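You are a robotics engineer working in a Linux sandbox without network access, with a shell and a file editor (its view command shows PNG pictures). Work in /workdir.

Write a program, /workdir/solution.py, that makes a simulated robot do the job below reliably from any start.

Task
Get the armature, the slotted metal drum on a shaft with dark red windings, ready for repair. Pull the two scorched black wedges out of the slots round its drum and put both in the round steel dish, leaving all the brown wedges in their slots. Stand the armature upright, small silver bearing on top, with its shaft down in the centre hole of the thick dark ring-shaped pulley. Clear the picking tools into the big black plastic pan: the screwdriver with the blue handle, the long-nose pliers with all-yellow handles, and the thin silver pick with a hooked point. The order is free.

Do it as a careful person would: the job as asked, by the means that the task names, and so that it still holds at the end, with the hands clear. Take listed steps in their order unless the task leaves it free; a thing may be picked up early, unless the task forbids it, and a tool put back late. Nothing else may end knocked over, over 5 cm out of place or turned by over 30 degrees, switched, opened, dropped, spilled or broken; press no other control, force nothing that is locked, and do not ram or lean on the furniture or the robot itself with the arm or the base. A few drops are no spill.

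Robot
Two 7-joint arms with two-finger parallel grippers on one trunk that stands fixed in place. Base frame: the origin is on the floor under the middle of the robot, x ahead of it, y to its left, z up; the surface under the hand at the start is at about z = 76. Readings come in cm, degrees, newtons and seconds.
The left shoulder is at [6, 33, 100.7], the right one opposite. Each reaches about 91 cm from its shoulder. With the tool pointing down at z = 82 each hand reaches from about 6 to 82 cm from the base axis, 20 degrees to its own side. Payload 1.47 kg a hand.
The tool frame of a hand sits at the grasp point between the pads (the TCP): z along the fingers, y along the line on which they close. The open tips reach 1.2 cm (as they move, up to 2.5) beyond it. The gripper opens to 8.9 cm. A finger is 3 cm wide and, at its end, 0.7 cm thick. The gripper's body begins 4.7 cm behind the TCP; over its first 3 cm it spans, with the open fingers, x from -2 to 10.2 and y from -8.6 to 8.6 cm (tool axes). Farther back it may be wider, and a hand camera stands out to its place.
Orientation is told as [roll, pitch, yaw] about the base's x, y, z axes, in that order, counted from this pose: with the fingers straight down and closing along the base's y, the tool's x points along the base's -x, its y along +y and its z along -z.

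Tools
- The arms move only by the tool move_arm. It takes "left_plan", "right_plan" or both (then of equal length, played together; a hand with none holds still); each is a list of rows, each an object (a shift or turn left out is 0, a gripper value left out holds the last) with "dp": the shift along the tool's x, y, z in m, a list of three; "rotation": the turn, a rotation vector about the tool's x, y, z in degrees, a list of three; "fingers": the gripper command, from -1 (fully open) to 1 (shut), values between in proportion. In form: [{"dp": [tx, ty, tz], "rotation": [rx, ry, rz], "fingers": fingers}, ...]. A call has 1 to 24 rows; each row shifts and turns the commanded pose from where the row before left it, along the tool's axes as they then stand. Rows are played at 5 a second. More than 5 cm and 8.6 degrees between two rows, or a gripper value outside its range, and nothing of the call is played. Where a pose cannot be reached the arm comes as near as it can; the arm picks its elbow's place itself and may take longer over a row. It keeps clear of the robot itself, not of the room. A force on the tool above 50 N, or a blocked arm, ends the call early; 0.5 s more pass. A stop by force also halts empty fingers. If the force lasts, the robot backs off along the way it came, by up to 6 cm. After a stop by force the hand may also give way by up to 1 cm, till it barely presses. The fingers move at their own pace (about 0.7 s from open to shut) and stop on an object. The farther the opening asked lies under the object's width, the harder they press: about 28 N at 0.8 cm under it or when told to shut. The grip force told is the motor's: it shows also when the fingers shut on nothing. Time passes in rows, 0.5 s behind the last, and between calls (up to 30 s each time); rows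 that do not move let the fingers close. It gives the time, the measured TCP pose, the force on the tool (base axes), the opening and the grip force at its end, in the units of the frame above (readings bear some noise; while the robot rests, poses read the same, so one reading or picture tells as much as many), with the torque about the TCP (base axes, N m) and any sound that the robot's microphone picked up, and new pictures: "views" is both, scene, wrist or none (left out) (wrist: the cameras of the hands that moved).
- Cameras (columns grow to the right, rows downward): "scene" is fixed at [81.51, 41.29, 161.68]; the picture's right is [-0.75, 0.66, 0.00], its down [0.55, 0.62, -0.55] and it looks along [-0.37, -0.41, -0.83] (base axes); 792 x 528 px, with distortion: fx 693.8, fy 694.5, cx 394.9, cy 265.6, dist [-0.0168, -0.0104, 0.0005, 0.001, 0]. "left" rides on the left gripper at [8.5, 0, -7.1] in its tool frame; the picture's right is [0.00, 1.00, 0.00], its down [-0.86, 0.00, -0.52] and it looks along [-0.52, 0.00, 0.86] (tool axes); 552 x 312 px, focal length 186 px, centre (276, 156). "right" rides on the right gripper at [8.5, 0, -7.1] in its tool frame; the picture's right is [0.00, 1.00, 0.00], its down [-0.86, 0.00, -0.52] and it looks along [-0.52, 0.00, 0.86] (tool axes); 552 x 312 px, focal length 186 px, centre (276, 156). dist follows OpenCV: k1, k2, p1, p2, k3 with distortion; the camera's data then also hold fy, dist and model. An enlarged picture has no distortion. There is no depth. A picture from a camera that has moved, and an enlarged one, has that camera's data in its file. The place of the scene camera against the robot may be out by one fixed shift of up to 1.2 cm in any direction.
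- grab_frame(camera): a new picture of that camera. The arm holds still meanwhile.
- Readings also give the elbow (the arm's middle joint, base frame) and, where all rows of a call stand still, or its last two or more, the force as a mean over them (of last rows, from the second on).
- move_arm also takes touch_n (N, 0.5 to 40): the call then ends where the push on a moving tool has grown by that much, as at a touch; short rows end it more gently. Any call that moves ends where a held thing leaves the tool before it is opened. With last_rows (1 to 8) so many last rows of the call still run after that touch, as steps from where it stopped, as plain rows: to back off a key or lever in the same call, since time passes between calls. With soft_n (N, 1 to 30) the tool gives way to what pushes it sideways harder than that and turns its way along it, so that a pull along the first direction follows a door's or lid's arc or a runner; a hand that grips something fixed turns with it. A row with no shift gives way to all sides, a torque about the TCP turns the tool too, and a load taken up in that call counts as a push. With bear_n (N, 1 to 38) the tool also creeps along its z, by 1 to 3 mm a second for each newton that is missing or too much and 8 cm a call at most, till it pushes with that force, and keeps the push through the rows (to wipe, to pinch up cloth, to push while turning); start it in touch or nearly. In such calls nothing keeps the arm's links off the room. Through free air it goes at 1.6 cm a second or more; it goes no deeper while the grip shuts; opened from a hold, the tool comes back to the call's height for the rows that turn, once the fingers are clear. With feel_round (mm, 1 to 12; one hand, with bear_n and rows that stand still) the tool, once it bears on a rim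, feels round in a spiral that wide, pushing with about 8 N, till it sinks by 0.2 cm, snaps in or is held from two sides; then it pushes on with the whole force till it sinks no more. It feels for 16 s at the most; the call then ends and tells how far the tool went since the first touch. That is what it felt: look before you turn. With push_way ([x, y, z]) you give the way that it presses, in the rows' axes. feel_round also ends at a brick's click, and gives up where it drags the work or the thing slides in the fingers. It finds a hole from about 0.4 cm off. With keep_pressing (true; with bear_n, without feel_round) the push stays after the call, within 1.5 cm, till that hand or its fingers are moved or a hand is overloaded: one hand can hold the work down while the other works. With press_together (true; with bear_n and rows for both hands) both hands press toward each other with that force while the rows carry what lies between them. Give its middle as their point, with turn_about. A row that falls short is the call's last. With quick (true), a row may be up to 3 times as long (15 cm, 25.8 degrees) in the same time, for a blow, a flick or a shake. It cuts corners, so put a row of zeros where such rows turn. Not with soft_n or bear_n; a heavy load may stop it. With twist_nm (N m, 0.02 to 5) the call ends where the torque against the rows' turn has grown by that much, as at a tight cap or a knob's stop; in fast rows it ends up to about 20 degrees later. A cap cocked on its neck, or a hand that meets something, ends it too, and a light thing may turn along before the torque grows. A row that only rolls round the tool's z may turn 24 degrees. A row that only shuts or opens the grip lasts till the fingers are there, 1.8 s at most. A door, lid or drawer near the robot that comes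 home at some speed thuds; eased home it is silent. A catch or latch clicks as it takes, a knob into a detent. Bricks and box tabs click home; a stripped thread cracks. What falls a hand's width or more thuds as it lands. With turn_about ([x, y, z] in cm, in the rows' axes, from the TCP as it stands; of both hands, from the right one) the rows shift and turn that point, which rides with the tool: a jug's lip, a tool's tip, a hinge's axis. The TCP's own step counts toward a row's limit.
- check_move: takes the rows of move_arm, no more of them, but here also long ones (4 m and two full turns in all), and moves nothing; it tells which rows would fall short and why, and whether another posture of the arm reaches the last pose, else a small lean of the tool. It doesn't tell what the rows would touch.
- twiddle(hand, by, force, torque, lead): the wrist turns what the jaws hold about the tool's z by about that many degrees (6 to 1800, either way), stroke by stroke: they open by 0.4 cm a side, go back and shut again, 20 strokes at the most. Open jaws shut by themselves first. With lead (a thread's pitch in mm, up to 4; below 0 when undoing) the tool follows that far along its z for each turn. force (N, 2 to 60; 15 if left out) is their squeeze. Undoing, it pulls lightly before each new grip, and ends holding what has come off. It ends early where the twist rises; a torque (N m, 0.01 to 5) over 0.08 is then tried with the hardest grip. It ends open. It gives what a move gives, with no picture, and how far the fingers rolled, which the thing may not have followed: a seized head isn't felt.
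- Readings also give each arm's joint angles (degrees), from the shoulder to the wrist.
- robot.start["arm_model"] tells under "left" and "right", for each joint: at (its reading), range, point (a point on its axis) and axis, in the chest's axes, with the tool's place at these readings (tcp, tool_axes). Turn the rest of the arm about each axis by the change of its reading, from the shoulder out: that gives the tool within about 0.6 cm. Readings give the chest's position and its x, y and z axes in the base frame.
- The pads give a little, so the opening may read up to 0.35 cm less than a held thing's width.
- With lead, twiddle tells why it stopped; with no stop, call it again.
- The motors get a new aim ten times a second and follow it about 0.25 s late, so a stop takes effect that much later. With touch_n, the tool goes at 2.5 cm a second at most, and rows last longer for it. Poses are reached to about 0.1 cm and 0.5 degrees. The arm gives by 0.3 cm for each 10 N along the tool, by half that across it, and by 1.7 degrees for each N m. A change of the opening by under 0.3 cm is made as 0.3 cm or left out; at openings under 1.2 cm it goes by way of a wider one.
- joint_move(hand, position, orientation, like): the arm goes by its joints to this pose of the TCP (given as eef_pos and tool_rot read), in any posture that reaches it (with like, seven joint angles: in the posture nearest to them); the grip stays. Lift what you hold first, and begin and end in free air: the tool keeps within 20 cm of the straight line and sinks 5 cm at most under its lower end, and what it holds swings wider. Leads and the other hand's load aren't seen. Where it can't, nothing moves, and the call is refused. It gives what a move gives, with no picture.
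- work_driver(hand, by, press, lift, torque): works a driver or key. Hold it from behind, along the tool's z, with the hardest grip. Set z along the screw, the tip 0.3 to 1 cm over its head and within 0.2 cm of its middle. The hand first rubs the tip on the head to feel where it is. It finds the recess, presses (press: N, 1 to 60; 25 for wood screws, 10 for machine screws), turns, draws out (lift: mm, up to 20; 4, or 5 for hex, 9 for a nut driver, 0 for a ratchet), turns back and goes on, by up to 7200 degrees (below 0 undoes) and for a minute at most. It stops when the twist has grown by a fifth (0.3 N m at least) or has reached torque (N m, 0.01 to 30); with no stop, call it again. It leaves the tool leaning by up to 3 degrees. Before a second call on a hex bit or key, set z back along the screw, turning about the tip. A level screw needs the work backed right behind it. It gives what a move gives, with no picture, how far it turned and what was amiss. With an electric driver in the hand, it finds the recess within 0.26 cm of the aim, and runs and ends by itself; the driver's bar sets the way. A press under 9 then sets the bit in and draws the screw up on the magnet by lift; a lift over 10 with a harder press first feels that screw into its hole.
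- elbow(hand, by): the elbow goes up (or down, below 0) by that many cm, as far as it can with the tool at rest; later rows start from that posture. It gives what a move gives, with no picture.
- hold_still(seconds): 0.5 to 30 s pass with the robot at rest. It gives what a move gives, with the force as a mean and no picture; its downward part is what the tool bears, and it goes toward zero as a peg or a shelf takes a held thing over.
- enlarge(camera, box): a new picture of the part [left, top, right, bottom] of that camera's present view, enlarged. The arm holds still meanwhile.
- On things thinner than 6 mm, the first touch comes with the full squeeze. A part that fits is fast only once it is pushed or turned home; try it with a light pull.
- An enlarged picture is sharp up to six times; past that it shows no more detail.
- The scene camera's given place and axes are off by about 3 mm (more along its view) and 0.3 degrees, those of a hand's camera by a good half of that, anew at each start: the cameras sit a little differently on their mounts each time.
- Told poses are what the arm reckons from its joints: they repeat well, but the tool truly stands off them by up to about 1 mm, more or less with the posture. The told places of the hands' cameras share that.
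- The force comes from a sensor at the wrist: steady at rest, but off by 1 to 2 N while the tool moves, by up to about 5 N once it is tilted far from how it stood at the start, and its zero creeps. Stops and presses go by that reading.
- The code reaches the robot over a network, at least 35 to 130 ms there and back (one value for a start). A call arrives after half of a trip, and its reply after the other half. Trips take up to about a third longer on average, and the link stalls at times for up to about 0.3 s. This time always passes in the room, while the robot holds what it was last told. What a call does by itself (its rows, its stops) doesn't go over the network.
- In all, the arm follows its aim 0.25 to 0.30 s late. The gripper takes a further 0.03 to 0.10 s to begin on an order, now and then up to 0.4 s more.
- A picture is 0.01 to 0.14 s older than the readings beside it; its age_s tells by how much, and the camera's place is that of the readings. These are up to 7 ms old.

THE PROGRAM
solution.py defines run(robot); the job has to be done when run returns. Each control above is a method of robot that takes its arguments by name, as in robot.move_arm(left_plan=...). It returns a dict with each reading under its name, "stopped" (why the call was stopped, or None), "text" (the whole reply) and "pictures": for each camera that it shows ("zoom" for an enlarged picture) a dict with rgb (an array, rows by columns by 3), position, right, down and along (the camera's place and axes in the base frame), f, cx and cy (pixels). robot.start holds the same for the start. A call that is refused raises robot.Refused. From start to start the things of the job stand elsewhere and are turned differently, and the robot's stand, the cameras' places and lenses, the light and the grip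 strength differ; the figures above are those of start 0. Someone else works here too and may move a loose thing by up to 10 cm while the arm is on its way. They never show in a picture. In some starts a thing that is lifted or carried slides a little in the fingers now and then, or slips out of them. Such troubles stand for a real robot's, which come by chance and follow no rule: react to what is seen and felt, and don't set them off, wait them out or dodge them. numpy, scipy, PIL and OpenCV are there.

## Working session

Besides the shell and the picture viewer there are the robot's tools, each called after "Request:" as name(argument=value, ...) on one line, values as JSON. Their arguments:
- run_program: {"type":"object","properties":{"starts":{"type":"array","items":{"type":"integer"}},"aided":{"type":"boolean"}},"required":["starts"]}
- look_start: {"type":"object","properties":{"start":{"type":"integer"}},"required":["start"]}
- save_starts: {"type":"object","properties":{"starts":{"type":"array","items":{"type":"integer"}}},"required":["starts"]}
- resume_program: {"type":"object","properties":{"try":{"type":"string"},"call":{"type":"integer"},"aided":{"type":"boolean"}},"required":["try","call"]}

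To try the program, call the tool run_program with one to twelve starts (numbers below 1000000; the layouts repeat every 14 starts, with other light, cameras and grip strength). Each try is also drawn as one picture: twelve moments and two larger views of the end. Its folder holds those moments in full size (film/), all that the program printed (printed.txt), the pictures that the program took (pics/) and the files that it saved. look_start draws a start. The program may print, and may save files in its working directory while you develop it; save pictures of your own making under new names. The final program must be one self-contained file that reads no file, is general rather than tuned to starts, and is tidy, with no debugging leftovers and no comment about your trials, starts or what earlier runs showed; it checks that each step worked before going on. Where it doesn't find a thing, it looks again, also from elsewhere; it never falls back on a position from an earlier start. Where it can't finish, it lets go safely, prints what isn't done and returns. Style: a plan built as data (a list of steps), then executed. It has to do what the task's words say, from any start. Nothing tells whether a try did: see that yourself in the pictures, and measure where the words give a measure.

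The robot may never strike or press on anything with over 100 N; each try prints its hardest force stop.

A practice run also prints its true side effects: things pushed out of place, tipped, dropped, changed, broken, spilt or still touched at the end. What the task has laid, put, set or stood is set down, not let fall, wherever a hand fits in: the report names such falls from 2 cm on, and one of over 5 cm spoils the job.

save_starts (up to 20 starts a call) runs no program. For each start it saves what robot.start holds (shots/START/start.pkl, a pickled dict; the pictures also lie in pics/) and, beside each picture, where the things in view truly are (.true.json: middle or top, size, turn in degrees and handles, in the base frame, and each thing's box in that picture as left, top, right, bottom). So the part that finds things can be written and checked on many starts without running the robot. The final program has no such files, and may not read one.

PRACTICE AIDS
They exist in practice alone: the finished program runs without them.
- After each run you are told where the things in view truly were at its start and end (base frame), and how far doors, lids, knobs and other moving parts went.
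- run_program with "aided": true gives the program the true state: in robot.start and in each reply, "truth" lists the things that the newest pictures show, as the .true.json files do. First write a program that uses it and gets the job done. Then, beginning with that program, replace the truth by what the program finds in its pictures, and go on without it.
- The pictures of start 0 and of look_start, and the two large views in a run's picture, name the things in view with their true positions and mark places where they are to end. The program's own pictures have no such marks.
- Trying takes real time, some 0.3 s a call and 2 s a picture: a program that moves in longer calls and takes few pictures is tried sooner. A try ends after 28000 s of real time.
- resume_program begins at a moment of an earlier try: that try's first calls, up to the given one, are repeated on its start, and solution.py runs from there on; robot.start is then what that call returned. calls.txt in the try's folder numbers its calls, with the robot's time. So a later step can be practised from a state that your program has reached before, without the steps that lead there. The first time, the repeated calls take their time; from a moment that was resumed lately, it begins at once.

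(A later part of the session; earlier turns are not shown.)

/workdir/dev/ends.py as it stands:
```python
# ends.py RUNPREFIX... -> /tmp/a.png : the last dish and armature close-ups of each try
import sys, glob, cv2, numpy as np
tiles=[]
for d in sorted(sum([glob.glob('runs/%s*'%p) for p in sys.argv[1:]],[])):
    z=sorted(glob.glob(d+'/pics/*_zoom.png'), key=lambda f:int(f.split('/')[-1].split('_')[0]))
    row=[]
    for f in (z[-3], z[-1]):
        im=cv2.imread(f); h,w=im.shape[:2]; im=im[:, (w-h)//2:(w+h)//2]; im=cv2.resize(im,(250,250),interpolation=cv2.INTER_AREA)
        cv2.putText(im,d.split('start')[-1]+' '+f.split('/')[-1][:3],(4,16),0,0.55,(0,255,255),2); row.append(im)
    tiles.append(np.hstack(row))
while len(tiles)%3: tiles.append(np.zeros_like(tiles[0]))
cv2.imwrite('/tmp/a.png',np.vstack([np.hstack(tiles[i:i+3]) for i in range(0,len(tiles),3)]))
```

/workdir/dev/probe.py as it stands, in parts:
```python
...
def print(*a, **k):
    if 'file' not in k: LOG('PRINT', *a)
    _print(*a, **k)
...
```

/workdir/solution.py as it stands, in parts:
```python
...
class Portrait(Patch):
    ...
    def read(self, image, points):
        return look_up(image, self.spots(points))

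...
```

View /tmp/a.png

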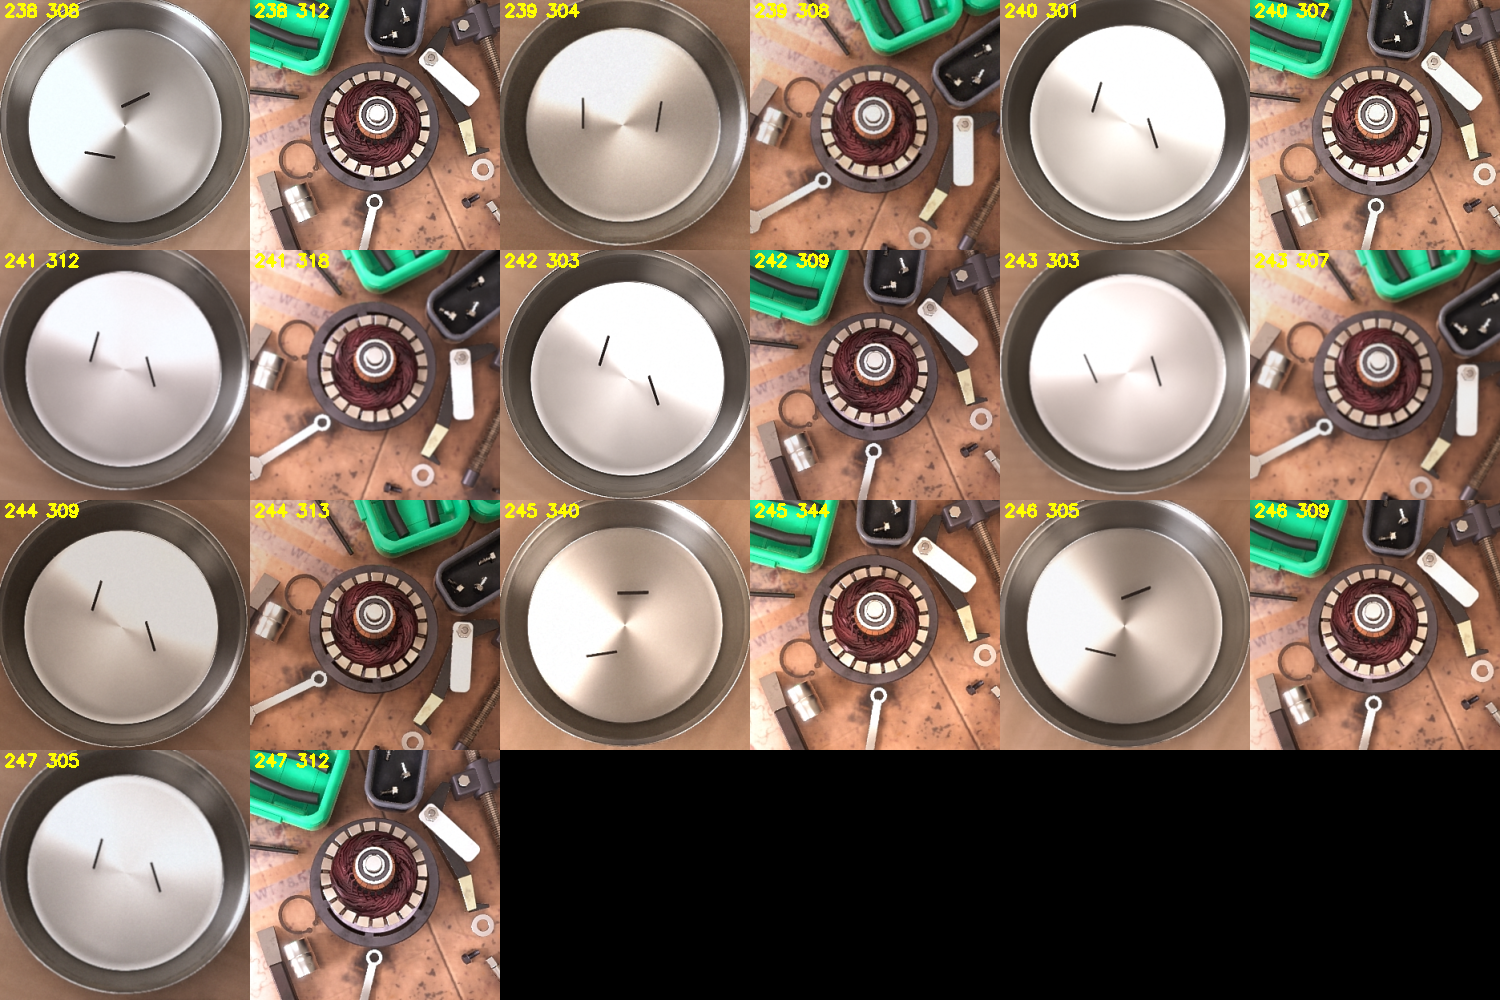

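View /workdir/runs/059_start245/film.png

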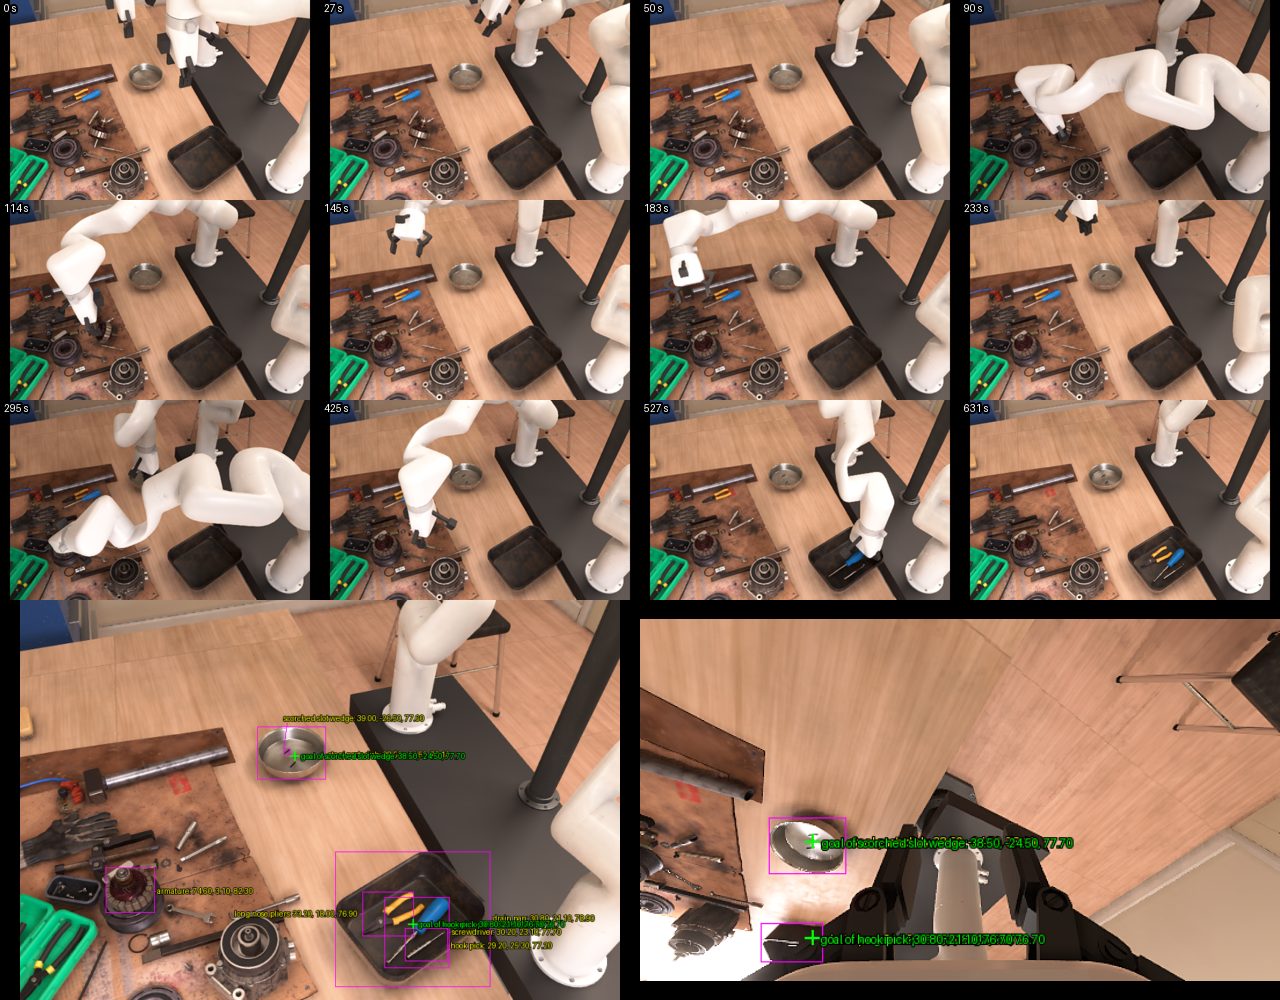

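Request:
run_program(starts=[248,249,250,251,252,253,254,255,256,257,258,259])

```text
start 248: the program ran to its end; ended at 687 s after 313 calls; force stops 0; side effects: none; picture: runs/060_start248/film.png
truly, at the start (base frame, cm): scorched slot wedge middle [69.1, 10.1, 83.7], turned -132.0 degrees; steel parts dish middle [43.1, -28.2, 78.1], turned -20.0 degrees; scorched slot wedge middle [66.6, 12.0, 83.3], turned -132.0 degrees; armature middle [67.7, 10.2, 80.2], turned -132.0 degrees; pulley bore top [80.2, 13.1, 76.8], turned -90.0 degrees; screwdriver middle [72.0, -10.1, 77.8], turned 17.0 degrees; drain pan middle [36.2, 40.8, 78.9], turned -50.0 degrees; long nose pliers middle [74.5, -14.1, 77.0], turned 14.0 degrees; hook pick middle [64.7, 16.9, 76.9], turned -32.0 degrees; compressor shaft middle [62.6, 30.4, 87.8], turned to -0.0 degrees (shut 0.0, open 360.0); socket wrench middle [58.4, 20.0, 76.8], turned 4.0 degrees; compressor middle [63.0, 31.1, 82.0], turned -90.0 degrees; armature bearing middle [65.4, 7.6, 82.9], turned to -0.0 degrees (shut 0.0, open 360.0); slot wedge middle [69.2, 11.8, 82.9], turned -132.0 degrees; cold chisel middle [67.9, 23.3, 77.0], turned 1.0 degrees
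truly, at the end (base frame, cm): steel parts dish middle [43.1, -28.2, 78.1], turned -20.0 degrees; armature middle [80.0, 13.1, 82.3], turned 28.0 degrees; screwdriver middle [35.2, 39.8, 77.7], turned 130.0 degrees; drain pan middle [36.0, 40.5, 78.9], turned -51.0 degrees; long nose pliers middle [39.8, 42.0, 76.9], turned -50.0 degrees; hook pick middle [33.0, 37.7, 76.8], turned -51.0 degrees; long nose pliers handle middle [37.9, 41.7, 76.9], turned to 0.0 degrees (shut 0.0, open 32.0)
truly, parts that move: compressor shaft turns from 0 (shut) to 360 (open) degrees: -0 at the start, -0 to -0 on the way, -0 at the end; armature bearing turns from 0 (shut) to 360 (open) degrees: -0 at the start, -0.1 to 0.1 on the way, 0.1 at the end; long nose pliers handle turns from 0 (shut) to 32 (open) degrees: 0 at the start, 0 to 0 on the way, 0 at the end; puller tip slides from -50 (shut) to 20 (open) mm: -0 at the start, -0 to -0 on the way, -0 at the end; puller right jaw turns from -8 (shut) to 30 (open) degrees: -0 at the start, -0 to -0 on the way, -0 at the end; pulley bearing turns from 0 (shut) to 360 (open) degrees: -0 at the start, -0 to -0 on the way, -0 at the end
Setback on the way to 'the pliers lie in the pan': the pliers slipped out of the fingers.
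The job is done.

start 249: the program ran to its end; ended at 549 s after 264 calls; force stops 0; side effects: none; picture: runs/060_start249/film.png
truly, at the start (base frame, cm): scorched slot wedge middle [69.1, 0.2, 83.7], turned -132.0 degrees; steel parts dish middle [40.1, -37.0, 78.1], turned 112.0 degrees; scorched slot wedge middle [66.6, 2.0, 83.3], turned -132.0 degrees; armature middle [67.7, 0.2, 80.2], turned -132.0 degrees; pulley bore top [80.2, 3.1, 76.8], turned -90.0 degrees; screwdriver middle [72.0, -20.1, 77.8], turned 17.0 degrees; drain pan middle [35.0, -7.5, 78.9], turned -60.0 degrees; long nose pliers middle [74.5, -24.1, 77.0], turned 14.0 degrees; hook pick middle [64.7, 6.9, 76.9], turned -32.0 degrees; compressor shaft middle [62.6, 20.4, 87.8], turned to -0.0 degrees (shut 0.0, open 360.0); socket wrench middle [58.4, 10.0, 76.8], turned 4.0 degrees; compressor middle [63.0, 21.1, 82.0], turned -90.0 degrees; armature bearing middle [65.4, -2.4, 82.9], turned to -0.0 degrees (shut 0.0, open 360.0); slot wedge middle [68.3, 2.5, 82.8], turned -132.0 degrees; wire scrap middle [59.5, -1.6, 76.6], turned -82.0 degrees; slot wedge middle [69.2, 1.8, 82.9], turned -132.0 degrees
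truly, at the end (base frame, cm): scorched slot wedge middle [40.5, -35.1, 77.6], turned 106.0 degrees; steel parts dish middle [40.1, -37.0, 78.1], turned 112.0 degrees; scorched slot wedge middle [40.8, -39.7, 77.6], turned -81.0 degrees; armature middle [80.8, 3.5, 82.3], turned 36.0 degrees; screwdriver middle [34.5, -8.0, 77.7], turned -61.0 degrees; drain pan middle [35.4, -7.3, 78.9], turned -59.0 degrees; long nose pliers middle [38.4, -7.5, 76.9], turned -60.0 degrees; hook pick middle [32.4, -9.6, 76.8], turned -60.0 degrees
truly, parts that move: compressor shaft turns from 0 (shut) to 360 (open) degrees: -0 at the start, -0 to -0 on the way, -0 at the end; armature bearing turns from 0 (shut) to 360 (open) degrees: -0 at the start, -0.4 to 6 on the way, -0.4 at the end; long nose pliers handle turns from 0 (shut) to 32 (open) degrees: 0 at the start, 0 to 0 on the way, 0 at the end; puller tip slides from -50 (shut) to 20 (open) mm: -0 at the start, -0 to -0 on the way, -0 at the end; puller right jaw turns from -8 (shut) to 30 (open) degrees: -0 at the start, -0 to -0 on the way, -0 at the end; pulley bearing turns from 0 (shut) to 360 (open) degrees: -0 at the start, -0 to -0 on the way, -0 at the end; puller screw turns from 0 (shut) to 360 (open) degrees: -0 at the start, -0 to -0 on the way, -0 at the end
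The job is done.

start 250: the program ran to its end; ended at 575 s after 266 calls; force stops 0; side effects: none; picture: runs/060_start250/film.png
truly, at the start (base frame, cm): scorched slot wedge middle [64.1, 0.1, 83.7], turned -132.0 degrees; steel parts dish middle [32.1, -38.9, 78.1], turned 85.0 degrees; scorched slot wedge middle [61.6, 2.0, 83.3], turned -132.0 degrees; armature middle [62.7, 0.2, 80.2], turned -132.0 degrees; pulley bore top [75.2, 3.1, 76.8], turned -90.0 degrees; screwdriver middle [67.0, -20.1, 77.8], turned 17.0 degrees; drain pan middle [33.7, 6.3, 78.9], turned -72.0 degrees; long nose pliers middle [69.5, -24.1, 77.0], turned 14.0 degrees; hook pick middle [59.7, 6.9, 76.9], turned -32.0 degrees; compressor shaft middle [57.6, 20.4, 87.8], turned to -0.0 degrees (shut 0.0, open 360.0); compressor middle [58.0, 21.1, 82.0], turned -90.0 degrees; socket wrench middle [53.4, 10.0, 76.8], turned 4.0 degrees; armature bearing middle [60.4, -2.4, 82.9], turned to -0.0 degrees (shut 0.0, open 360.0); long nose pliers handle middle [68.2, -22.8, 77.0], turned to 0.0 degrees (shut 0.0, open 32.0); slot wedge middle [64.2, 1.8, 82.9], turned -132.0 degrees; deep socket middle [64.2, -9.5, 77.3], turned -129.0 degrees
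truly, at the end (base frame, cm): steel parts dish middle [32.1, -38.9, 78.1], turned 85.0 degrees; armature middle [75.3, 3.1, 82.3], turned 39.0 degrees; screwdriver middle [32.2, 5.4, 77.7], turned -77.0 degrees; drain pan middle [33.7, 6.2, 78.9], turned -72.0 degrees; long nose pliers middle [36.8, 4.7, 76.9], turned -71.0 degrees; hook pick middle [29.8, 5.0, 76.8], turned -73.0 degrees
truly, parts that move: compressor shaft turns from 0 (shut) to 360 (open) degrees: -0 at the start, -0 to -0 on the way, -0 at the end; armature bearing turns from 0 (shut) to 360 (open) degrees: -0 at the start, -9.8 to 0.3 on the way, -9.8 at the end; long nose pliers handle turns from 0 (shut) to 32 (open) degrees: 0 at the start, 0 to 0 on the way, 0 at the end; puller tip slides from -50 (shut) to 20 (open) mm: -0 at the start, -0 to -0 on the way, -0 at the end; puller right jaw turns from -8 (shut) to 30 (open) degrees: -0 at the start, -0 to -0 on the way, -0 at the end; pulley bearing turns from 0 (shut) to 360 (open) degrees: -0 at the start, -0 to -0 on the way, 0 at the end; puller screw turns from 0 (shut) to 360 (open) degrees: -0 at the start, -0 to -0 on the way, -0 at the end
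The job is done.

start 251: the program ran to its end; ended at 570 s after 270 calls; force stops 0; side effects: none; picture: runs/060_start251/film.png
truly, at the start (base frame, cm): scorched slot wedge middle [64.1, 5.2, 83.7], turned -132.0 degrees; steel parts dish middle [42.2, -38.0, 78.1], turned -90.0 degrees; scorched slot wedge middle [61.6, 7.0, 83.3], turned -132.0 degrees; armature middle [62.7, 5.2, 80.2], turned -132.0 degrees; pulley bore top [75.2, 8.1, 76.8], turned -90.0 degrees; screwdriver middle [67.0, -15.1, 77.8], turned 17.0 degrees; drain pan middle [33.1, 28.7, 78.9], turned -75.0 degrees; long nose pliers middle [69.5, -19.1, 77.0], turned 14.0 degrees; hook pick middle [59.7, 11.9, 76.9], turned -32.0 degrees; compressor shaft middle [57.6, 25.4, 87.8], turned to -0.0 degrees (shut 0.0, open 360.0); socket wrench middle [53.4, 15.0, 76.8], turned 4.0 degrees; compressor middle [58.0, 26.1, 82.0], turned -90.0 degrees; armature bearing middle [60.4, 2.6, 82.9], turned to -0.0 degrees (shut 0.0, open 360.0); slot wedge middle [63.3, 7.5, 82.8], turned -132.0 degrees; slot wedge middle [64.2, 6.8, 82.9], turned -132.0 degrees; wire scrap middle [54.5, 3.4, 76.6], turned -82.0 degrees
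truly, at the end (base frame, cm): steel parts dish middle [42.2, -38.0, 78.1], turned -90.0 degrees; armature middle [75.4, 8.0, 82.3], turned 29.0 degrees; screwdriver middle [30.8, 28.0, 77.7], turned 116.0 degrees; drain pan middle [32.7, 28.6, 78.9], turned -75.0 degrees; long nose pliers middle [35.1, 27.6, 76.9], turned -75.0 degrees; hook pick middle [28.0, 26.9, 76.8], turned 105.0 degrees
truly, parts that move: compressor shaft turns from 0 (shut) to 360 (open) degrees: -0 at the start, -0 to -0 on the way, -0 at the end; armature bearing turns from 0 (shut) to 360 (open) degrees: -0 at the start, -0.4 to 0.4 on the way, 0.4 at the end; long nose pliers handle turns from 0 (shut) to 32 (open) degrees: 0 at the start, 0 to 0 on the way, 0 at the end; puller tip slides from -50 (shut) to 20 (open) mm: -0 at the start, -0 to -0 on the way, -0 at the end; puller right jaw turns from -8 (shut) to 30 (open) degrees: -0 at the start, -0 to -0 on the way, -0 at the end; pulley bearing turns from 0 (shut) to 360 (open) degrees: -0 at the start, -0 to -0 on the way, -0 at the end; puller screw turns from 0 (shut) to 360 (open) degrees: -0 at the start, -0 to -0 on the way, -0 at the end
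The job is done.

start 252: the program ran to its end; ended at 549 s after 269 calls; force stops 0; side effects: none; picture: runs/060_start252/film.png
truly, at the start (base frame, cm): scorched slot wedge middle [64.1, 5.1, 83.7], turned -132.0 degrees; steel parts dish middle [32.8, -11.6, 78.1], turned 37.0 degrees; scorched slot wedge middle [61.6, 7.0, 83.3], turned -132.0 degrees; armature middle [62.7, 5.2, 80.2], turned -132.0 degrees; pulley bore top [75.2, 8.1, 76.8], turned -90.0 degrees; screwdriver middle [67.0, -15.1, 77.8], turned 17.0 degrees; drain pan middle [28.6, 16.3, 78.9], turned -176.0 degrees; long nose pliers middle [69.5, -19.1, 77.0], turned 14.0 degrees; hook pick middle [59.7, 11.9, 76.9], turned -32.0 degrees; compressor shaft middle [57.6, 25.4, 87.8], turned to -0.0 degrees (shut 0.0, open 360.0); socket wrench middle [53.4, 15.0, 76.8], turned 4.0 degrees; compressor middle [58.0, 26.1, 82.0], turned -90.0 degrees; armature bearing middle [60.4, 2.6, 82.9], turned to -0.0 degrees (shut 0.0, open 360.0); wire scrap middle [54.5, 3.4, 76.6], turned -82.0 degrees; cold chisel middle [62.9, 18.3, 77.0], turned 1.0 degrees; slot wedge middle [65.4, 5.2, 82.4], turned -132.0 degrees
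truly, at the end (base frame, cm): steel parts dish middle [32.8, -11.6, 78.1], turned 37.0 degrees; scorched slot wedge middle [33.0, -13.2, 77.6], turned -35.0 degrees; armature middle [75.1, 8.1, 82.3], turned 30.0 degrees; screwdriver middle [28.7, 18.4, 77.7], turned 10.0 degrees; drain pan middle [28.6, 16.3, 78.9], turned -177.0 degrees; long nose pliers middle [30.8, 12.7, 76.9], turned 1.0 degrees; hook pick middle [28.7, 21.1, 76.8], turned 3.0 degrees
truly, parts that move: compressor shaft turns from 0 (shut) to 360 (open) degrees: -0 at the start, -0 to -0 on the way, -0 at the end; armature bearing turns from 0 (shut) to 360 (open) degrees: -0 at the start, -1.1 to 0.2 on the way, -1 at the end; long nose pliers handle turns from 0 (shut) to 32 (open) degrees: 0 at the start, 0 to 0 on the way, 0 at the end; puller tip slides from -50 (shut) to 20 (open) mm: -0 at the start, -0 to -0 on the way, -0 at the end; puller right jaw turns from -8 (shut) to 30 (open) degrees: -0 at the start, -0 to -0 on the way, -0 at the end; pulley bearing turns from 0 (shut) to 360 (open) degrees: -0 at the start, -0 to -0 on the way, 0 at the end; puller left jaw turns from -8 (shut) to 30 (open) degrees: -0 at the start, -0 to -0 on the way, -0 at the end; puller screw turns from 0 (shut) to 360 (open) degrees: -0 at the start, -0 to -0 on the way, -0 at the end
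The job is done.

start 253: the program ran to its end; ended at 569 s after 266 calls; force stops 0; side effects: none; picture: runs/060_start253/film.png
truly, at the start (base frame, cm): scorched slot wedge middle [64.1, 0.1, 83.7], turned -132.0 degrees; steel parts dish middle [31.1, -40.3, 78.1], turned -18.0 degrees; scorched slot wedge middle [61.6, 2.0, 83.3], turned -132.0 degrees; armature middle [62.7, 0.2, 80.2], turned -132.0 degrees; pulley bore top [75.2, 3.1, 76.8], turned -90.0 degrees; screwdriver middle [67.0, -20.1, 77.8], turned 17.0 degrees; drain pan middle [30.7, -9.6, 78.9], turned -2.0 degrees; long nose pliers middle [69.5, -24.1, 77.0], turned 14.0 degrees; hook pick middle [59.7, 6.9, 76.9], turned -32.0 degrees; compressor shaft middle [57.6, 20.4, 87.8], turned to -0.0 degrees (shut 0.0, open 360.0); socket wrench middle [53.4, 10.0, 76.8], turned 4.0 degrees; compressor middle [58.0, 21.1, 82.0], turned -90.0 degrees; armature bearing middle [60.4, -2.4, 82.9], turned to -0.0 degrees (shut 0.0, open 360.0); slot wedge middle [65.4, 0.2, 82.4], turned -132.0 degrees; cold chisel middle [62.9, 13.3, 77.0], turned 1.0 degrees; 8 mm spanner middle [66.1, 7.4, 76.7], turned 147.0 degrees
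truly, at the end (base frame, cm): steel parts dish middle [31.1, -40.3, 78.1], turned -18.0 degrees; armature middle [75.1, 3.1, 82.3], turned 30.0 degrees; screwdriver middle [30.9, -8.0, 77.7], turned 178.0 degrees; drain pan middle [30.7, -9.3, 78.9], turned -2.0 degrees; long nose pliers middle [32.4, -13.1, 76.9], turned -4.0 degrees; hook pick middle [31.1, -4.7, 76.8], turned -2.0 degrees
truly, parts that move: compressor shaft turns from 0 (shut) to 360 (open) degrees: -0 at the start, -0 to -0 on the way, -0 at the end; armature bearing turns from 0 (shut) to 360 (open) degrees: -0 at the start, -1.1 to 0.4 on the way, 0.3 at the end; long nose pliers handle turns from 0 (shut) to 32 (open) degrees: 0 at the start, 0 to 0 on the way, 0 at the end; puller tip slides from -50 (shut) to 20 (open) mm: -0 at the start, -0 to -0 on the way, -0 at the end; puller right jaw turns from -8 (shut) to 30 (open) degrees: -0 at the start, -0 to -0 on the way, -0 at the end; pulley bearing turns from 0 (shut) to 360 (open) degrees: -0 at the start, -0 to -0 on the way, -0 at the end; puller screw turns from 0 (shut) to 360 (open) degrees: -0 at the start, -0 to -0 on the way, -0 at the end
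The job is done.

start 254: the program ran to its end; ended at 564 s after 269 calls; force stops 0; side effects: none; picture: runs/060_start254/film.png
truly, at the start (base frame, cm): scorched slot wedge middle [64.1, 5.1, 83.7], turned -132.0 degrees; steel parts dish middle [35.9, -14.0, 78.1], turned -19.0 degrees; scorched slot wedge middle [61.6, 7.0, 83.3], turned -132.0 degrees; armature middle [62.7, 5.2, 80.2], turned -132.0 degrees; pulley bore top [75.2, 8.1, 76.8], turned -90.0 degrees; screwdriver middle [67.0, -15.1, 77.8], turned 17.0 degrees; drain pan middle [31.1, 25.3, 78.9], turned 52.0 degrees; long nose pliers middle [69.5, -19.1, 77.0], turned 14.0 degrees; hook pick middle [59.7, 11.9, 76.9], turned -32.0 degrees; compressor shaft middle [57.6, 25.4, 87.8], turned to -0.0 degrees (shut 0.0, open 360.0); armature bearing middle [60.4, 2.6, 82.9], turned to -0.0 degrees (shut 0.0, open 360.0); wire scrap middle [54.5, 3.4, 76.6], turned -82.0 degrees; socket wrench middle [53.4, 15.0, 76.8], turned 4.0 degrees; compressor middle [58.0, 26.1, 82.0], turned -90.0 degrees; extension bar middle [61.4, -0.6, 77.0], turned -164.0 degrees; slot wedge middle [63.3, 7.5, 82.8], turned -132.0 degrees
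truly, at the end (base frame, cm): steel parts dish middle [35.9, -14.0, 78.1], turned -19.0 degrees; armature middle [75.1, 8.1, 82.3], turned 24.0 degrees; screwdriver middle [29.2, 26.6, 77.7], turned 62.0 degrees; drain pan middle [30.9, 25.4, 78.9], turned 52.0 degrees; long nose pliers middle [35.0, 24.7, 76.9], turned 50.0 degrees; hook pick middle [27.1, 28.4, 76.8], turned 54.0 degrees
truly, parts that move: compressor shaft turns from 0 (shut) to 360 (open) degrees: -0 at the start, -0 to -0 on the way, -0 at the end; armature bearing turns from 0 (shut) to 360 (open) degrees: -0 at the start, -0.2 to 6.2 on the way, 6.2 at the end; long nose pliers handle turns from 0 (shut) to 32 (open) degrees: 0 at the start, 0 to 0 on the way, -0 at the end; puller tip slides from -50 (shut) to 20 (open) mm: -0 at the start, -0 to -0 on the way, -0 at the end; puller right jaw turns from -8 (shut) to 30 (open) degrees: -0 at the start, -0 to -0 on the way, -0 at the end; puller screw turns from 0 (shut) to 360 (open) degrees: -0 at the start, -0 to -0 on the way, -0 at the end; pulley bearing turns from 0 (shut) to 360 (open) degrees: -0 at the start, -0 to -0 on the way, -0 at the end
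The job is done.

start 255: the program ran to its end; ended at 647 s after 293 calls; force stops 0; side effects: none; picture: runs/060_start255/film.png
truly, at the start (base frame, cm): scorched slot wedge middle [64.1, -4.9, 83.7], turned -132.0 degrees; steel parts dish middle [34.4, -23.5, 78.1], turned -46.0 degrees; scorched slot wedge middle [61.6, -3.0, 83.3], turned -132.0 degrees; armature middle [62.7, -4.8, 80.2], turned -132.0 degrees; pulley bore top [75.2, -1.9, 76.8], turned -90.0 degrees; screwdriver middle [67.0, -25.1, 77.8], turned 17.0 degrees; drain pan middle [33.3, 24.6, 78.9], turned -89.0 degrees; long nose pliers middle [69.5, -29.1, 77.0], turned 14.0 degrees; hook pick middle [59.7, 1.9, 76.9], turned -32.0 degrees; compressor shaft middle [57.6, 15.4, 87.8], turned to -0.0 degrees (shut 0.0, open 360.0); compressor middle [58.0, 16.1, 82.0], turned -90.0 degrees; socket wrench middle [53.4, 5.0, 76.8], turned 4.0 degrees; cold chisel middle [62.9, 8.3, 77.0], turned 1.0 degrees; armature bearing middle [60.4, -7.4, 82.9], turned to -0.0 degrees (shut 0.0, open 360.0); slot wedge middle [65.4, -4.8, 82.4], turned -132.0 degrees; screw middle [67.9, 12.0, 76.8], turned -60.0 degrees
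truly, at the end (base frame, cm): scorched slot wedge middle [34.6, -21.1, 77.6], turned 132.0 degrees; steel parts dish middle [34.4, -23.5, 78.1], turned -46.0 degrees; scorched slot wedge middle [35.0, -25.1, 77.6], turned -55.0 degrees; armature middle [75.2, -2.3, 82.3], turned 55.0 degrees; screwdriver middle [31.3, 24.9, 77.7], turned 97.0 degrees; drain pan middle [33.2, 24.6, 78.9], turned -89.0 degrees; long nose pliers middle [36.9, 26.2, 76.9], turned 90.0 degrees; hook pick middle [29.0, 24.9, 76.8], turned -88.0 degrees
truly, parts that move: compressor shaft turns from 0 (shut) to 360 (open) degrees: -0 at the start, -0 to -0 on the way, -0 at the end; armature bearing turns from 0 (shut) to 360 (open) degrees: -0 at the start, -2.3 to 1.9 on the way, 1.8 at the end; long nose pliers handle turns from 0 (shut) to 32 (open) degrees: 0 at the start, 0 to 0 on the way, 0 at the end; puller tip slides from -50 (shut) to 20 (open) mm: -0 at the start, -0 to -0 on the way, -0 at the end; puller right jaw turns from -8 (shut) to 30 (open) degrees: -0 at the start, -0 to -0 on the way, -0 at the end; pulley bearing turns from 0 (shut) to 360 (open) degrees: -0 at the start, -0 to -0 on the way, -0 at the end; puller screw turns from 0 (shut) to 360 (open) degrees: -0 at the start, -0 to -0 on the way, -0 at the end; puller left jaw turns from -8 (shut) to 30 (open) degrees: -0 at the start, -0 to -0 on the way, -0 at the end
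Setback on the way to 'the armature stands upright in the pulley': the armature slid in the fingers instead of coming up.
The job is done.

start 256: the program ran to its end; ended at 610 s after 302 calls; force stops 0; side effects: none; picture: runs/060_start256/film.png
truly, at the start (base frame, cm): scorched slot wedge middle [64.1, 5.1, 83.7], turned -132.0 degrees; steel parts dish middle [39.5, -8.4, 78.1], turned 104.0 degrees; scorched slot wedge middle [61.6, 7.0, 83.3], turned -132.0 degrees; armature middle [62.7, 5.2, 80.2], turned -132.0 degrees; pulley bore top [75.2, 8.1, 76.8], turned -90.0 degrees; screwdriver middle [67.0, -15.1, 77.8], turned 17.0 degrees; drain pan middle [28.7, 25.3, 78.9], turned -93.0 degrees; long nose pliers middle [69.5, -19.1, 77.0], turned 14.0 degrees; hook pick middle [59.7, 11.9, 76.9], turned -32.0 degrees; compressor shaft middle [57.6, 25.4, 87.8], turned to -0.0 degrees (shut 0.0, open 360.0); armature bearing middle [60.4, 2.6, 82.9], turned to -0.0 degrees (shut 0.0, open 360.0); wire scrap middle [54.5, 3.4, 76.6], turned -82.0 degrees; extension bar middle [61.4, -0.6, 77.0], turned -164.0 degrees; compressor middle [58.0, 26.1, 82.0], turned -90.0 degrees; socket wrench middle [53.4, 15.0, 76.8], turned 4.0 degrees; slot wedge middle [63.3, 7.5, 82.8], turned -132.0 degrees
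truly, at the end (base frame, cm): steel parts dish middle [39.5, -8.4, 78.1], turned 104.0 degrees; armature middle [74.9, 8.2, 82.3], turned 26.0 degrees; screwdriver middle [27.3, 25.3, 77.7], turned 93.0 degrees; drain pan middle [28.7, 25.4, 78.9], turned -93.0 degrees; long nose pliers middle [32.4, 27.2, 76.9], turned 86.0 degrees; hook pick middle [24.6, 25.5, 76.8], turned -93.0 degrees
truly, parts that move: compressor shaft turns from 0 (shut) to 360 (open) degrees: -0 at the start, -0 to -0 on the way, -0 at the end; armature bearing turns from 0 (shut) to 360 (open) degrees: -0 at the start, -0.3 to 2.7 on the way, 2.7 at the end; long nose pliers handle turns from 0 (shut) to 32 (open) degrees: 0 at the start, 0 to 0 on the way, 0 at the end; puller tip slides from -50 (shut) to 20 (open) mm: -0 at the start, -0 to -0 on the way, -0 at the end; puller right jaw turns from -8 (shut) to 30 (open) degrees: -0 at the start, -0 to -0 on the way, -0 at the end; puller screw turns from 0 (shut) to 360 (open) degrees: -0 at the start, -0 to -0 on the way, -0 at the end; pulley bearing turns from 0 (shut) to 360 (open) degrees: -0 at the start, -0 to -0 on the way, -0 at the end
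The job is done.

start 257: the program ran to its end; ended at 551 s after 267 calls; force stops 0; side effects: none; picture: runs/060_start257/film.png
truly, at the start (base frame, cm): scorched slot wedge middle [69.1, 5.1, 83.7], turned -132.0 degrees; steel parts dish middle [45.3, -31.9, 78.1], turned -3.0 degrees; scorched slot wedge middle [66.6, 7.0, 83.3], turned -132.0 degrees; armature middle [67.7, 5.2, 80.2], turned -132.0 degrees; pulley bore top [80.2, 8.1, 76.8], turned -90.0 degrees; screwdriver middle [72.0, -15.1, 77.8], turned 17.0 degrees; drain pan middle [34.1, -4.2, 78.9], turned -75.0 degrees; long nose pliers middle [74.5, -19.1, 77.0], turned 14.0 degrees; hook pick middle [64.7, 11.9, 76.9], turned -32.0 degrees; compressor shaft middle [62.6, 25.4, 87.8], turned to -0.0 degrees (shut 0.0, open 360.0); armature bearing middle [65.4, 2.6, 82.9], turned to -0.0 degrees (shut 0.0, open 360.0); wire scrap middle [59.5, 3.4, 76.6], turned -82.0 degrees; socket wrench middle [58.4, 15.0, 76.8], turned 4.0 degrees; extension bar middle [66.4, -0.6, 77.0], turned -164.0 degrees; deep socket middle [69.2, -4.5, 77.3], turned -129.0 degrees; long nose pliers handle middle [73.2, -17.8, 77.0], turned to 0.0 degrees (shut 0.0, open 32.0)
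truly, at the end (base frame, cm): steel parts dish middle [45.3, -31.9, 78.1], turned -3.0 degrees; armature middle [80.0, 8.3, 82.3], turned 23.0 degrees; screwdriver middle [32.2, -4.5, 77.7], turned -87.0 degrees; drain pan middle [34.3, -4.2, 78.9], turned -74.0 degrees; long nose pliers middle [36.9, -5.5, 76.9], turned -75.0 degrees; hook pick middle [30.5, -5.5, 76.8], turned -74.0 degrees
truly, parts that move: compressor shaft turns from 0 (shut) to 360 (open) degrees: -0 at the start, -0 to -0 on the way, -0 at the end; armature bearing turns from 0 (shut) to 360 (open) degrees: -0 at the start, -0 to 2.2 on the way, 2.2 at the end; long nose pliers handle turns from 0 (shut) to 32 (open) degrees: 0 at the start, 0 to 0 on the way, 0 at the end; puller tip slides from -50 (shut) to 20 (open) mm: -0 at the start, -0 to -0 on the way, -0 at the end; puller right jaw turns from -8 (shut) to 30 (open) degrees: -0 at the start, -0 to -0 on the way, -0 at the end; pulley bearing turns from 0 (shut) to 360 (open) degrees: -0 at the start, -0 to -0 on the way, -0 at the end
The job is done.

start 258: the program ran to its end; ended at 569 s after 268 calls; force stops 0; side effects: none; picture: runs/060_start258/film.png
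truly, at the start (base frame, cm): scorched slot wedge middle [64.1, 5.1, 83.7], turned -132.0 degrees; steel parts dish middle [36.8, -12.0, 78.1], turned 7.0 degrees; scorched slot wedge middle [61.6, 7.0, 83.3], turned -132.0 degrees; armature middle [62.7, 5.2, 80.2], turned -132.0 degrees; pulley bore top [75.2, 8.1, 76.8], turned -90.0 degrees; screwdriver middle [67.0, -15.1, 77.8], turned 17.0 degrees; drain pan middle [33.5, 12.3, 78.9], turned -80.0 degrees; long nose pliers middle [69.5, -19.1, 77.0], turned 14.0 degrees; hook pick middle [59.7, 11.9, 76.9], turned -32.0 degrees; compressor shaft middle [57.6, 25.4, 87.8], turned to -0.0 degrees (shut 0.0, open 360.0); compressor middle [58.0, 26.1, 82.0], turned -90.0 degrees; socket wrench middle [53.4, 15.0, 76.8], turned 4.0 degrees; slot wedge middle [63.3, 7.5, 82.8], turned -132.0 degrees; armature bearing middle [60.4, 2.6, 82.9], turned to -0.0 degrees (shut 0.0, open 360.0); cold chisel middle [62.9, 18.3, 77.0], turned 1.0 degrees; slot wedge middle [64.2, 6.8, 82.9], turned -132.0 degrees
truly, at the end (base frame, cm): steel parts dish middle [36.8, -12.0, 78.1], turned 7.0 degrees; armature middle [75.3, 7.8, 82.3], turned 28.0 degrees; screwdriver middle [31.3, 12.0, 77.7], turned 110.0 degrees; drain pan middle [33.4, 12.4, 78.9], turned -80.0 degrees; long nose pliers middle [36.7, 14.9, 76.9], turned 98.0 degrees; hook pick middle [29.6, 11.3, 76.8], turned -79.0 degrees
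truly, parts that move: compressor shaft turns from 0 (shut) to 360 (open) degrees: -0 at the start, -0 to -0 on the way, -0 at the end; armature bearing turns from 0 (shut) to 360 (open) degrees: -0 at the start, -0.8 to 2.4 on the way, 1.9 at the end; long nose pliers handle turns from 0 (shut) to 32 (open) degrees: 0 at the start, 0 to 0 on the way, 0 at the end; puller tip slides from -50 (shut) to 20 (open) mm: -0 at the start, -0 to -0 on the way, -0 at the end; puller right jaw turns from -8 (shut) to 30 (open) degrees: -0 at the start, -0 to -0 on the way, -0 at the end; pulley bearing turns from 0 (shut) to 360 (open) degrees: -0 at the start, -0 to -0 on the way, -0 at the end; puller screw turns from 0 (shut) to 360 (open) degrees: -0 at the start, -0 to -0 on the way, -0 at the end
The job is done.

start 259: the program ran to its end; ended at 577 s after 271 calls; force stops 0; side effects: none; picture: runs/060_start259/film.png
truly, at the start (base frame, cm): scorched slot wedge middle [64.1, 0.1, 83.7], turned -132.0 degrees; steel parts dish middle [38.5, -24.5, 78.1], turned -83.0 degrees; scorched slot wedge middle [61.6, 2.0, 83.3], turned -132.0 degrees; armature middle [62.7, 0.2, 80.2], turned -132.0 degrees; pulley bore top [75.2, 3.1, 76.8], turned -90.0 degrees; screwdriver middle [67.0, -20.1, 77.8], turned 17.0 degrees; drain pan middle [30.8, 20.9, 78.9], turned -163.0 degrees; long nose pliers middle [69.5, -24.1, 77.0], turned 14.0 degrees; hook pick middle [59.7, 6.9, 76.9], turned -32.0 degrees; compressor shaft middle [57.6, 20.4, 87.8], turned to -0.0 degrees (shut 0.0, open 360.0); socket wrench middle [53.4, 10.0, 76.8], turned 4.0 degrees; compressor middle [58.0, 21.1, 82.0], turned -90.0 degrees; armature bearing middle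 [60.4, -2.4, 82.9], turned to -0.0 degrees (shut 0.0, open 360.0); slot wedge middle [64.2, 1.8, 82.9], turned -132.0 degrees; wire scrap middle [54.5, -1.6, 76.6], turned -82.0 degrees; cold chisel middle [62.9, 13.3, 77.0], turned 1.0 degrees
truly, at the end (base frame, cm): scorched slot wedge middle [38.9, -22.1, 77.6], turned 88.0 degrees; steel parts dish middle [38.5, -24.5, 78.1], turned -83.0 degrees; armature middle [75.0, 2.9, 82.3], turned 30.0 degrees; screwdriver middle [30.3, 22.4, 77.7], turned 26.0 degrees; drain pan middle [30.9, 20.7, 78.9], turned -164.0 degrees; long nose pliers middle [33.9, 17.6, 76.9], turned 16.0 degrees; hook pick middle [29.5, 25.1, 76.8], turned 16.0 degrees
truly, parts that move: compressor shaft turns from 0 (shut) to 360 (open) degrees: -0 at the start, -0 to -0 on the way, -0 at the end; armature bearing turns from 0 (shut) to 360 (open) degrees: -0 at the start, -0.2 to -0 on the way, -0.1 at the end; long nose pliers handle turns from 0 (shut) to 32 (open) degrees: 0 at the start, 0 to 0 on the way, 0 at the end; puller tip slides from -50 (shut) to 20 (open) mm: -0 at the start, -0 to -0 on the way, -0 at the end; puller right jaw turns from -8 (shut) to 30 (open) degrees: -0 at the start, -0 to -0 on the way, -0 at the end; pulley bearing turns from 0 (shut) to 360 (open) degrees: -0 at the start, -0 to -0 on the way, 0 at the end; puller left jaw turns from -8 (shut) to 30 (open) degrees: -0 at the start, -0 to -0 on the way, -0 at the end; puller screw turns from 0 (shut) to 360 (open) degrees: -0 at the start, -0 to -0 on the way, -0 at the end
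The job is done.
```

```bash
cd /workdir && python3 dev/ends.py 060; cmp solution.py dev/final_v6.py && echo same
```

```text
same
```

View /tmp/a.png

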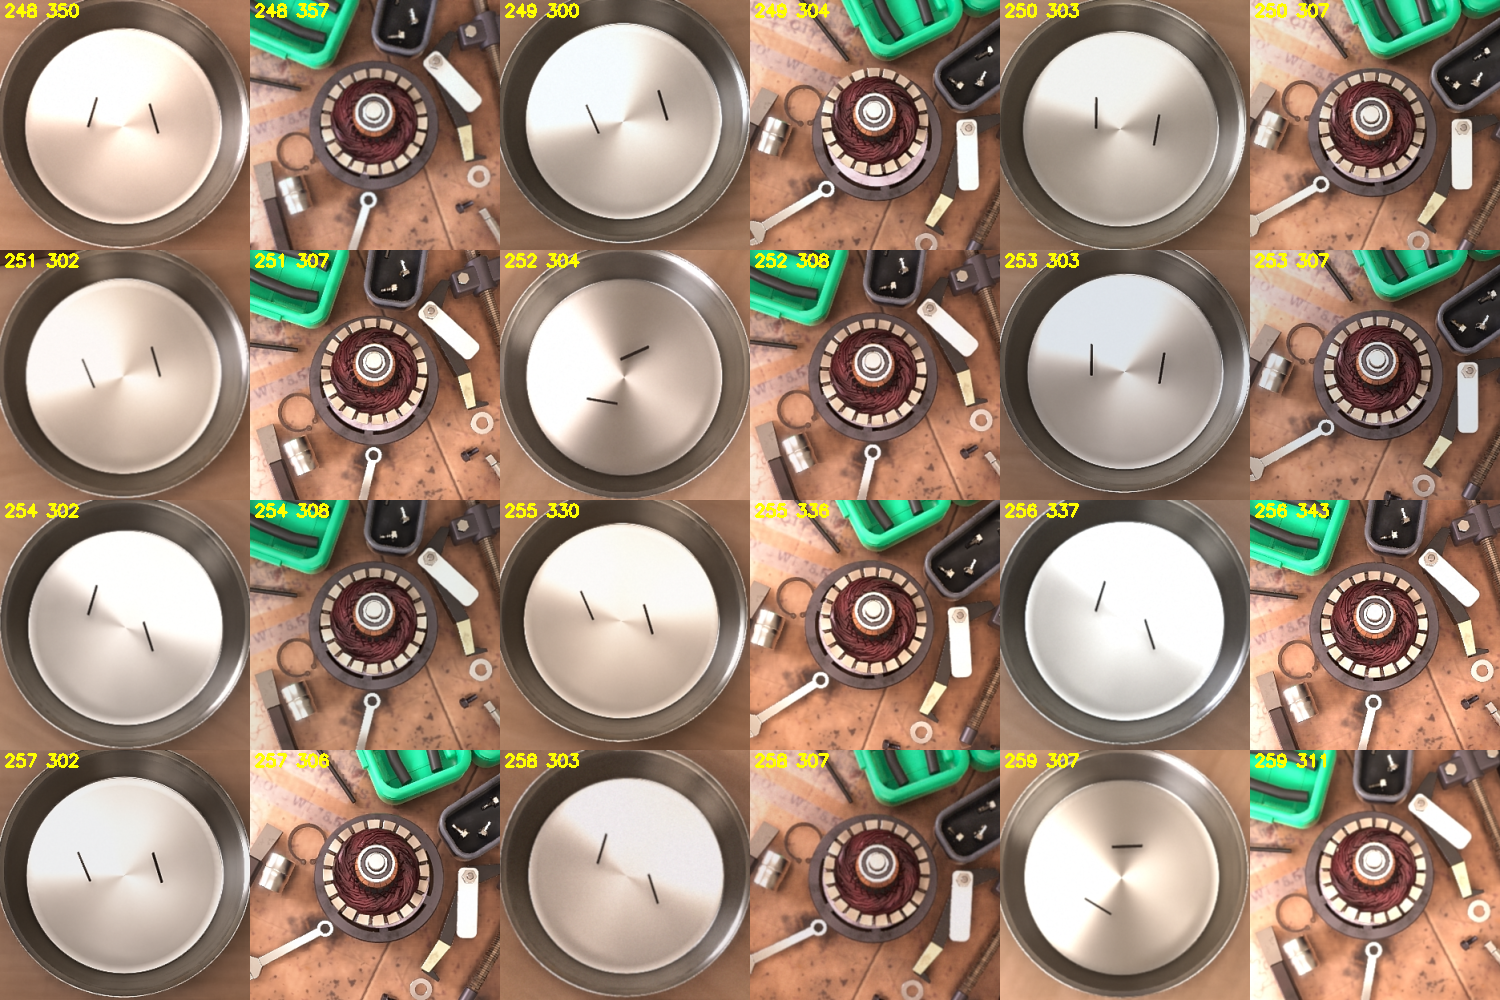

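```bash
cd /workdir && grep -n -i -E "start [0-9]|trial|earlier run|debug|TODO|truth|\.save|imwrite|open\(|np\.load|time\.sleep" solution.py; grep -n "^import\|^from\|print(" solution.py; python3 - <<'E'
import ast,re
s=open('solution.py').read(); t=ast.parse(s)
names=[n.name for n in ast.walk(t) if isinstance(n,(ast.FunctionDef,ast.ClassDef))]
names+=[x.id for n in t.body if isinstance(n,ast.Assign) for tg in n.targets for x in ast.walk(tg) if isinstance(x,ast.Name)]
print('unused:',[n for n in set(names) if len(re.findall(r'\b'+n+r'\b',s))<2 and n not in('run','__init__')])
E
```

```text
10:import itertools
11:from collections import Counter, namedtuple
12:from contextlib import suppress
14:import cv2
15:import numpy as np
16:from scipy.spatial.transform import Rotation
1937:            print(f"{type(fault).__name__} on the way to '{step.goal}': {fault}.")
1954:    print("Not done: " + "; ".join(step.goal for step in undone) + "." if undone else "The job is done.")
unused: []
```

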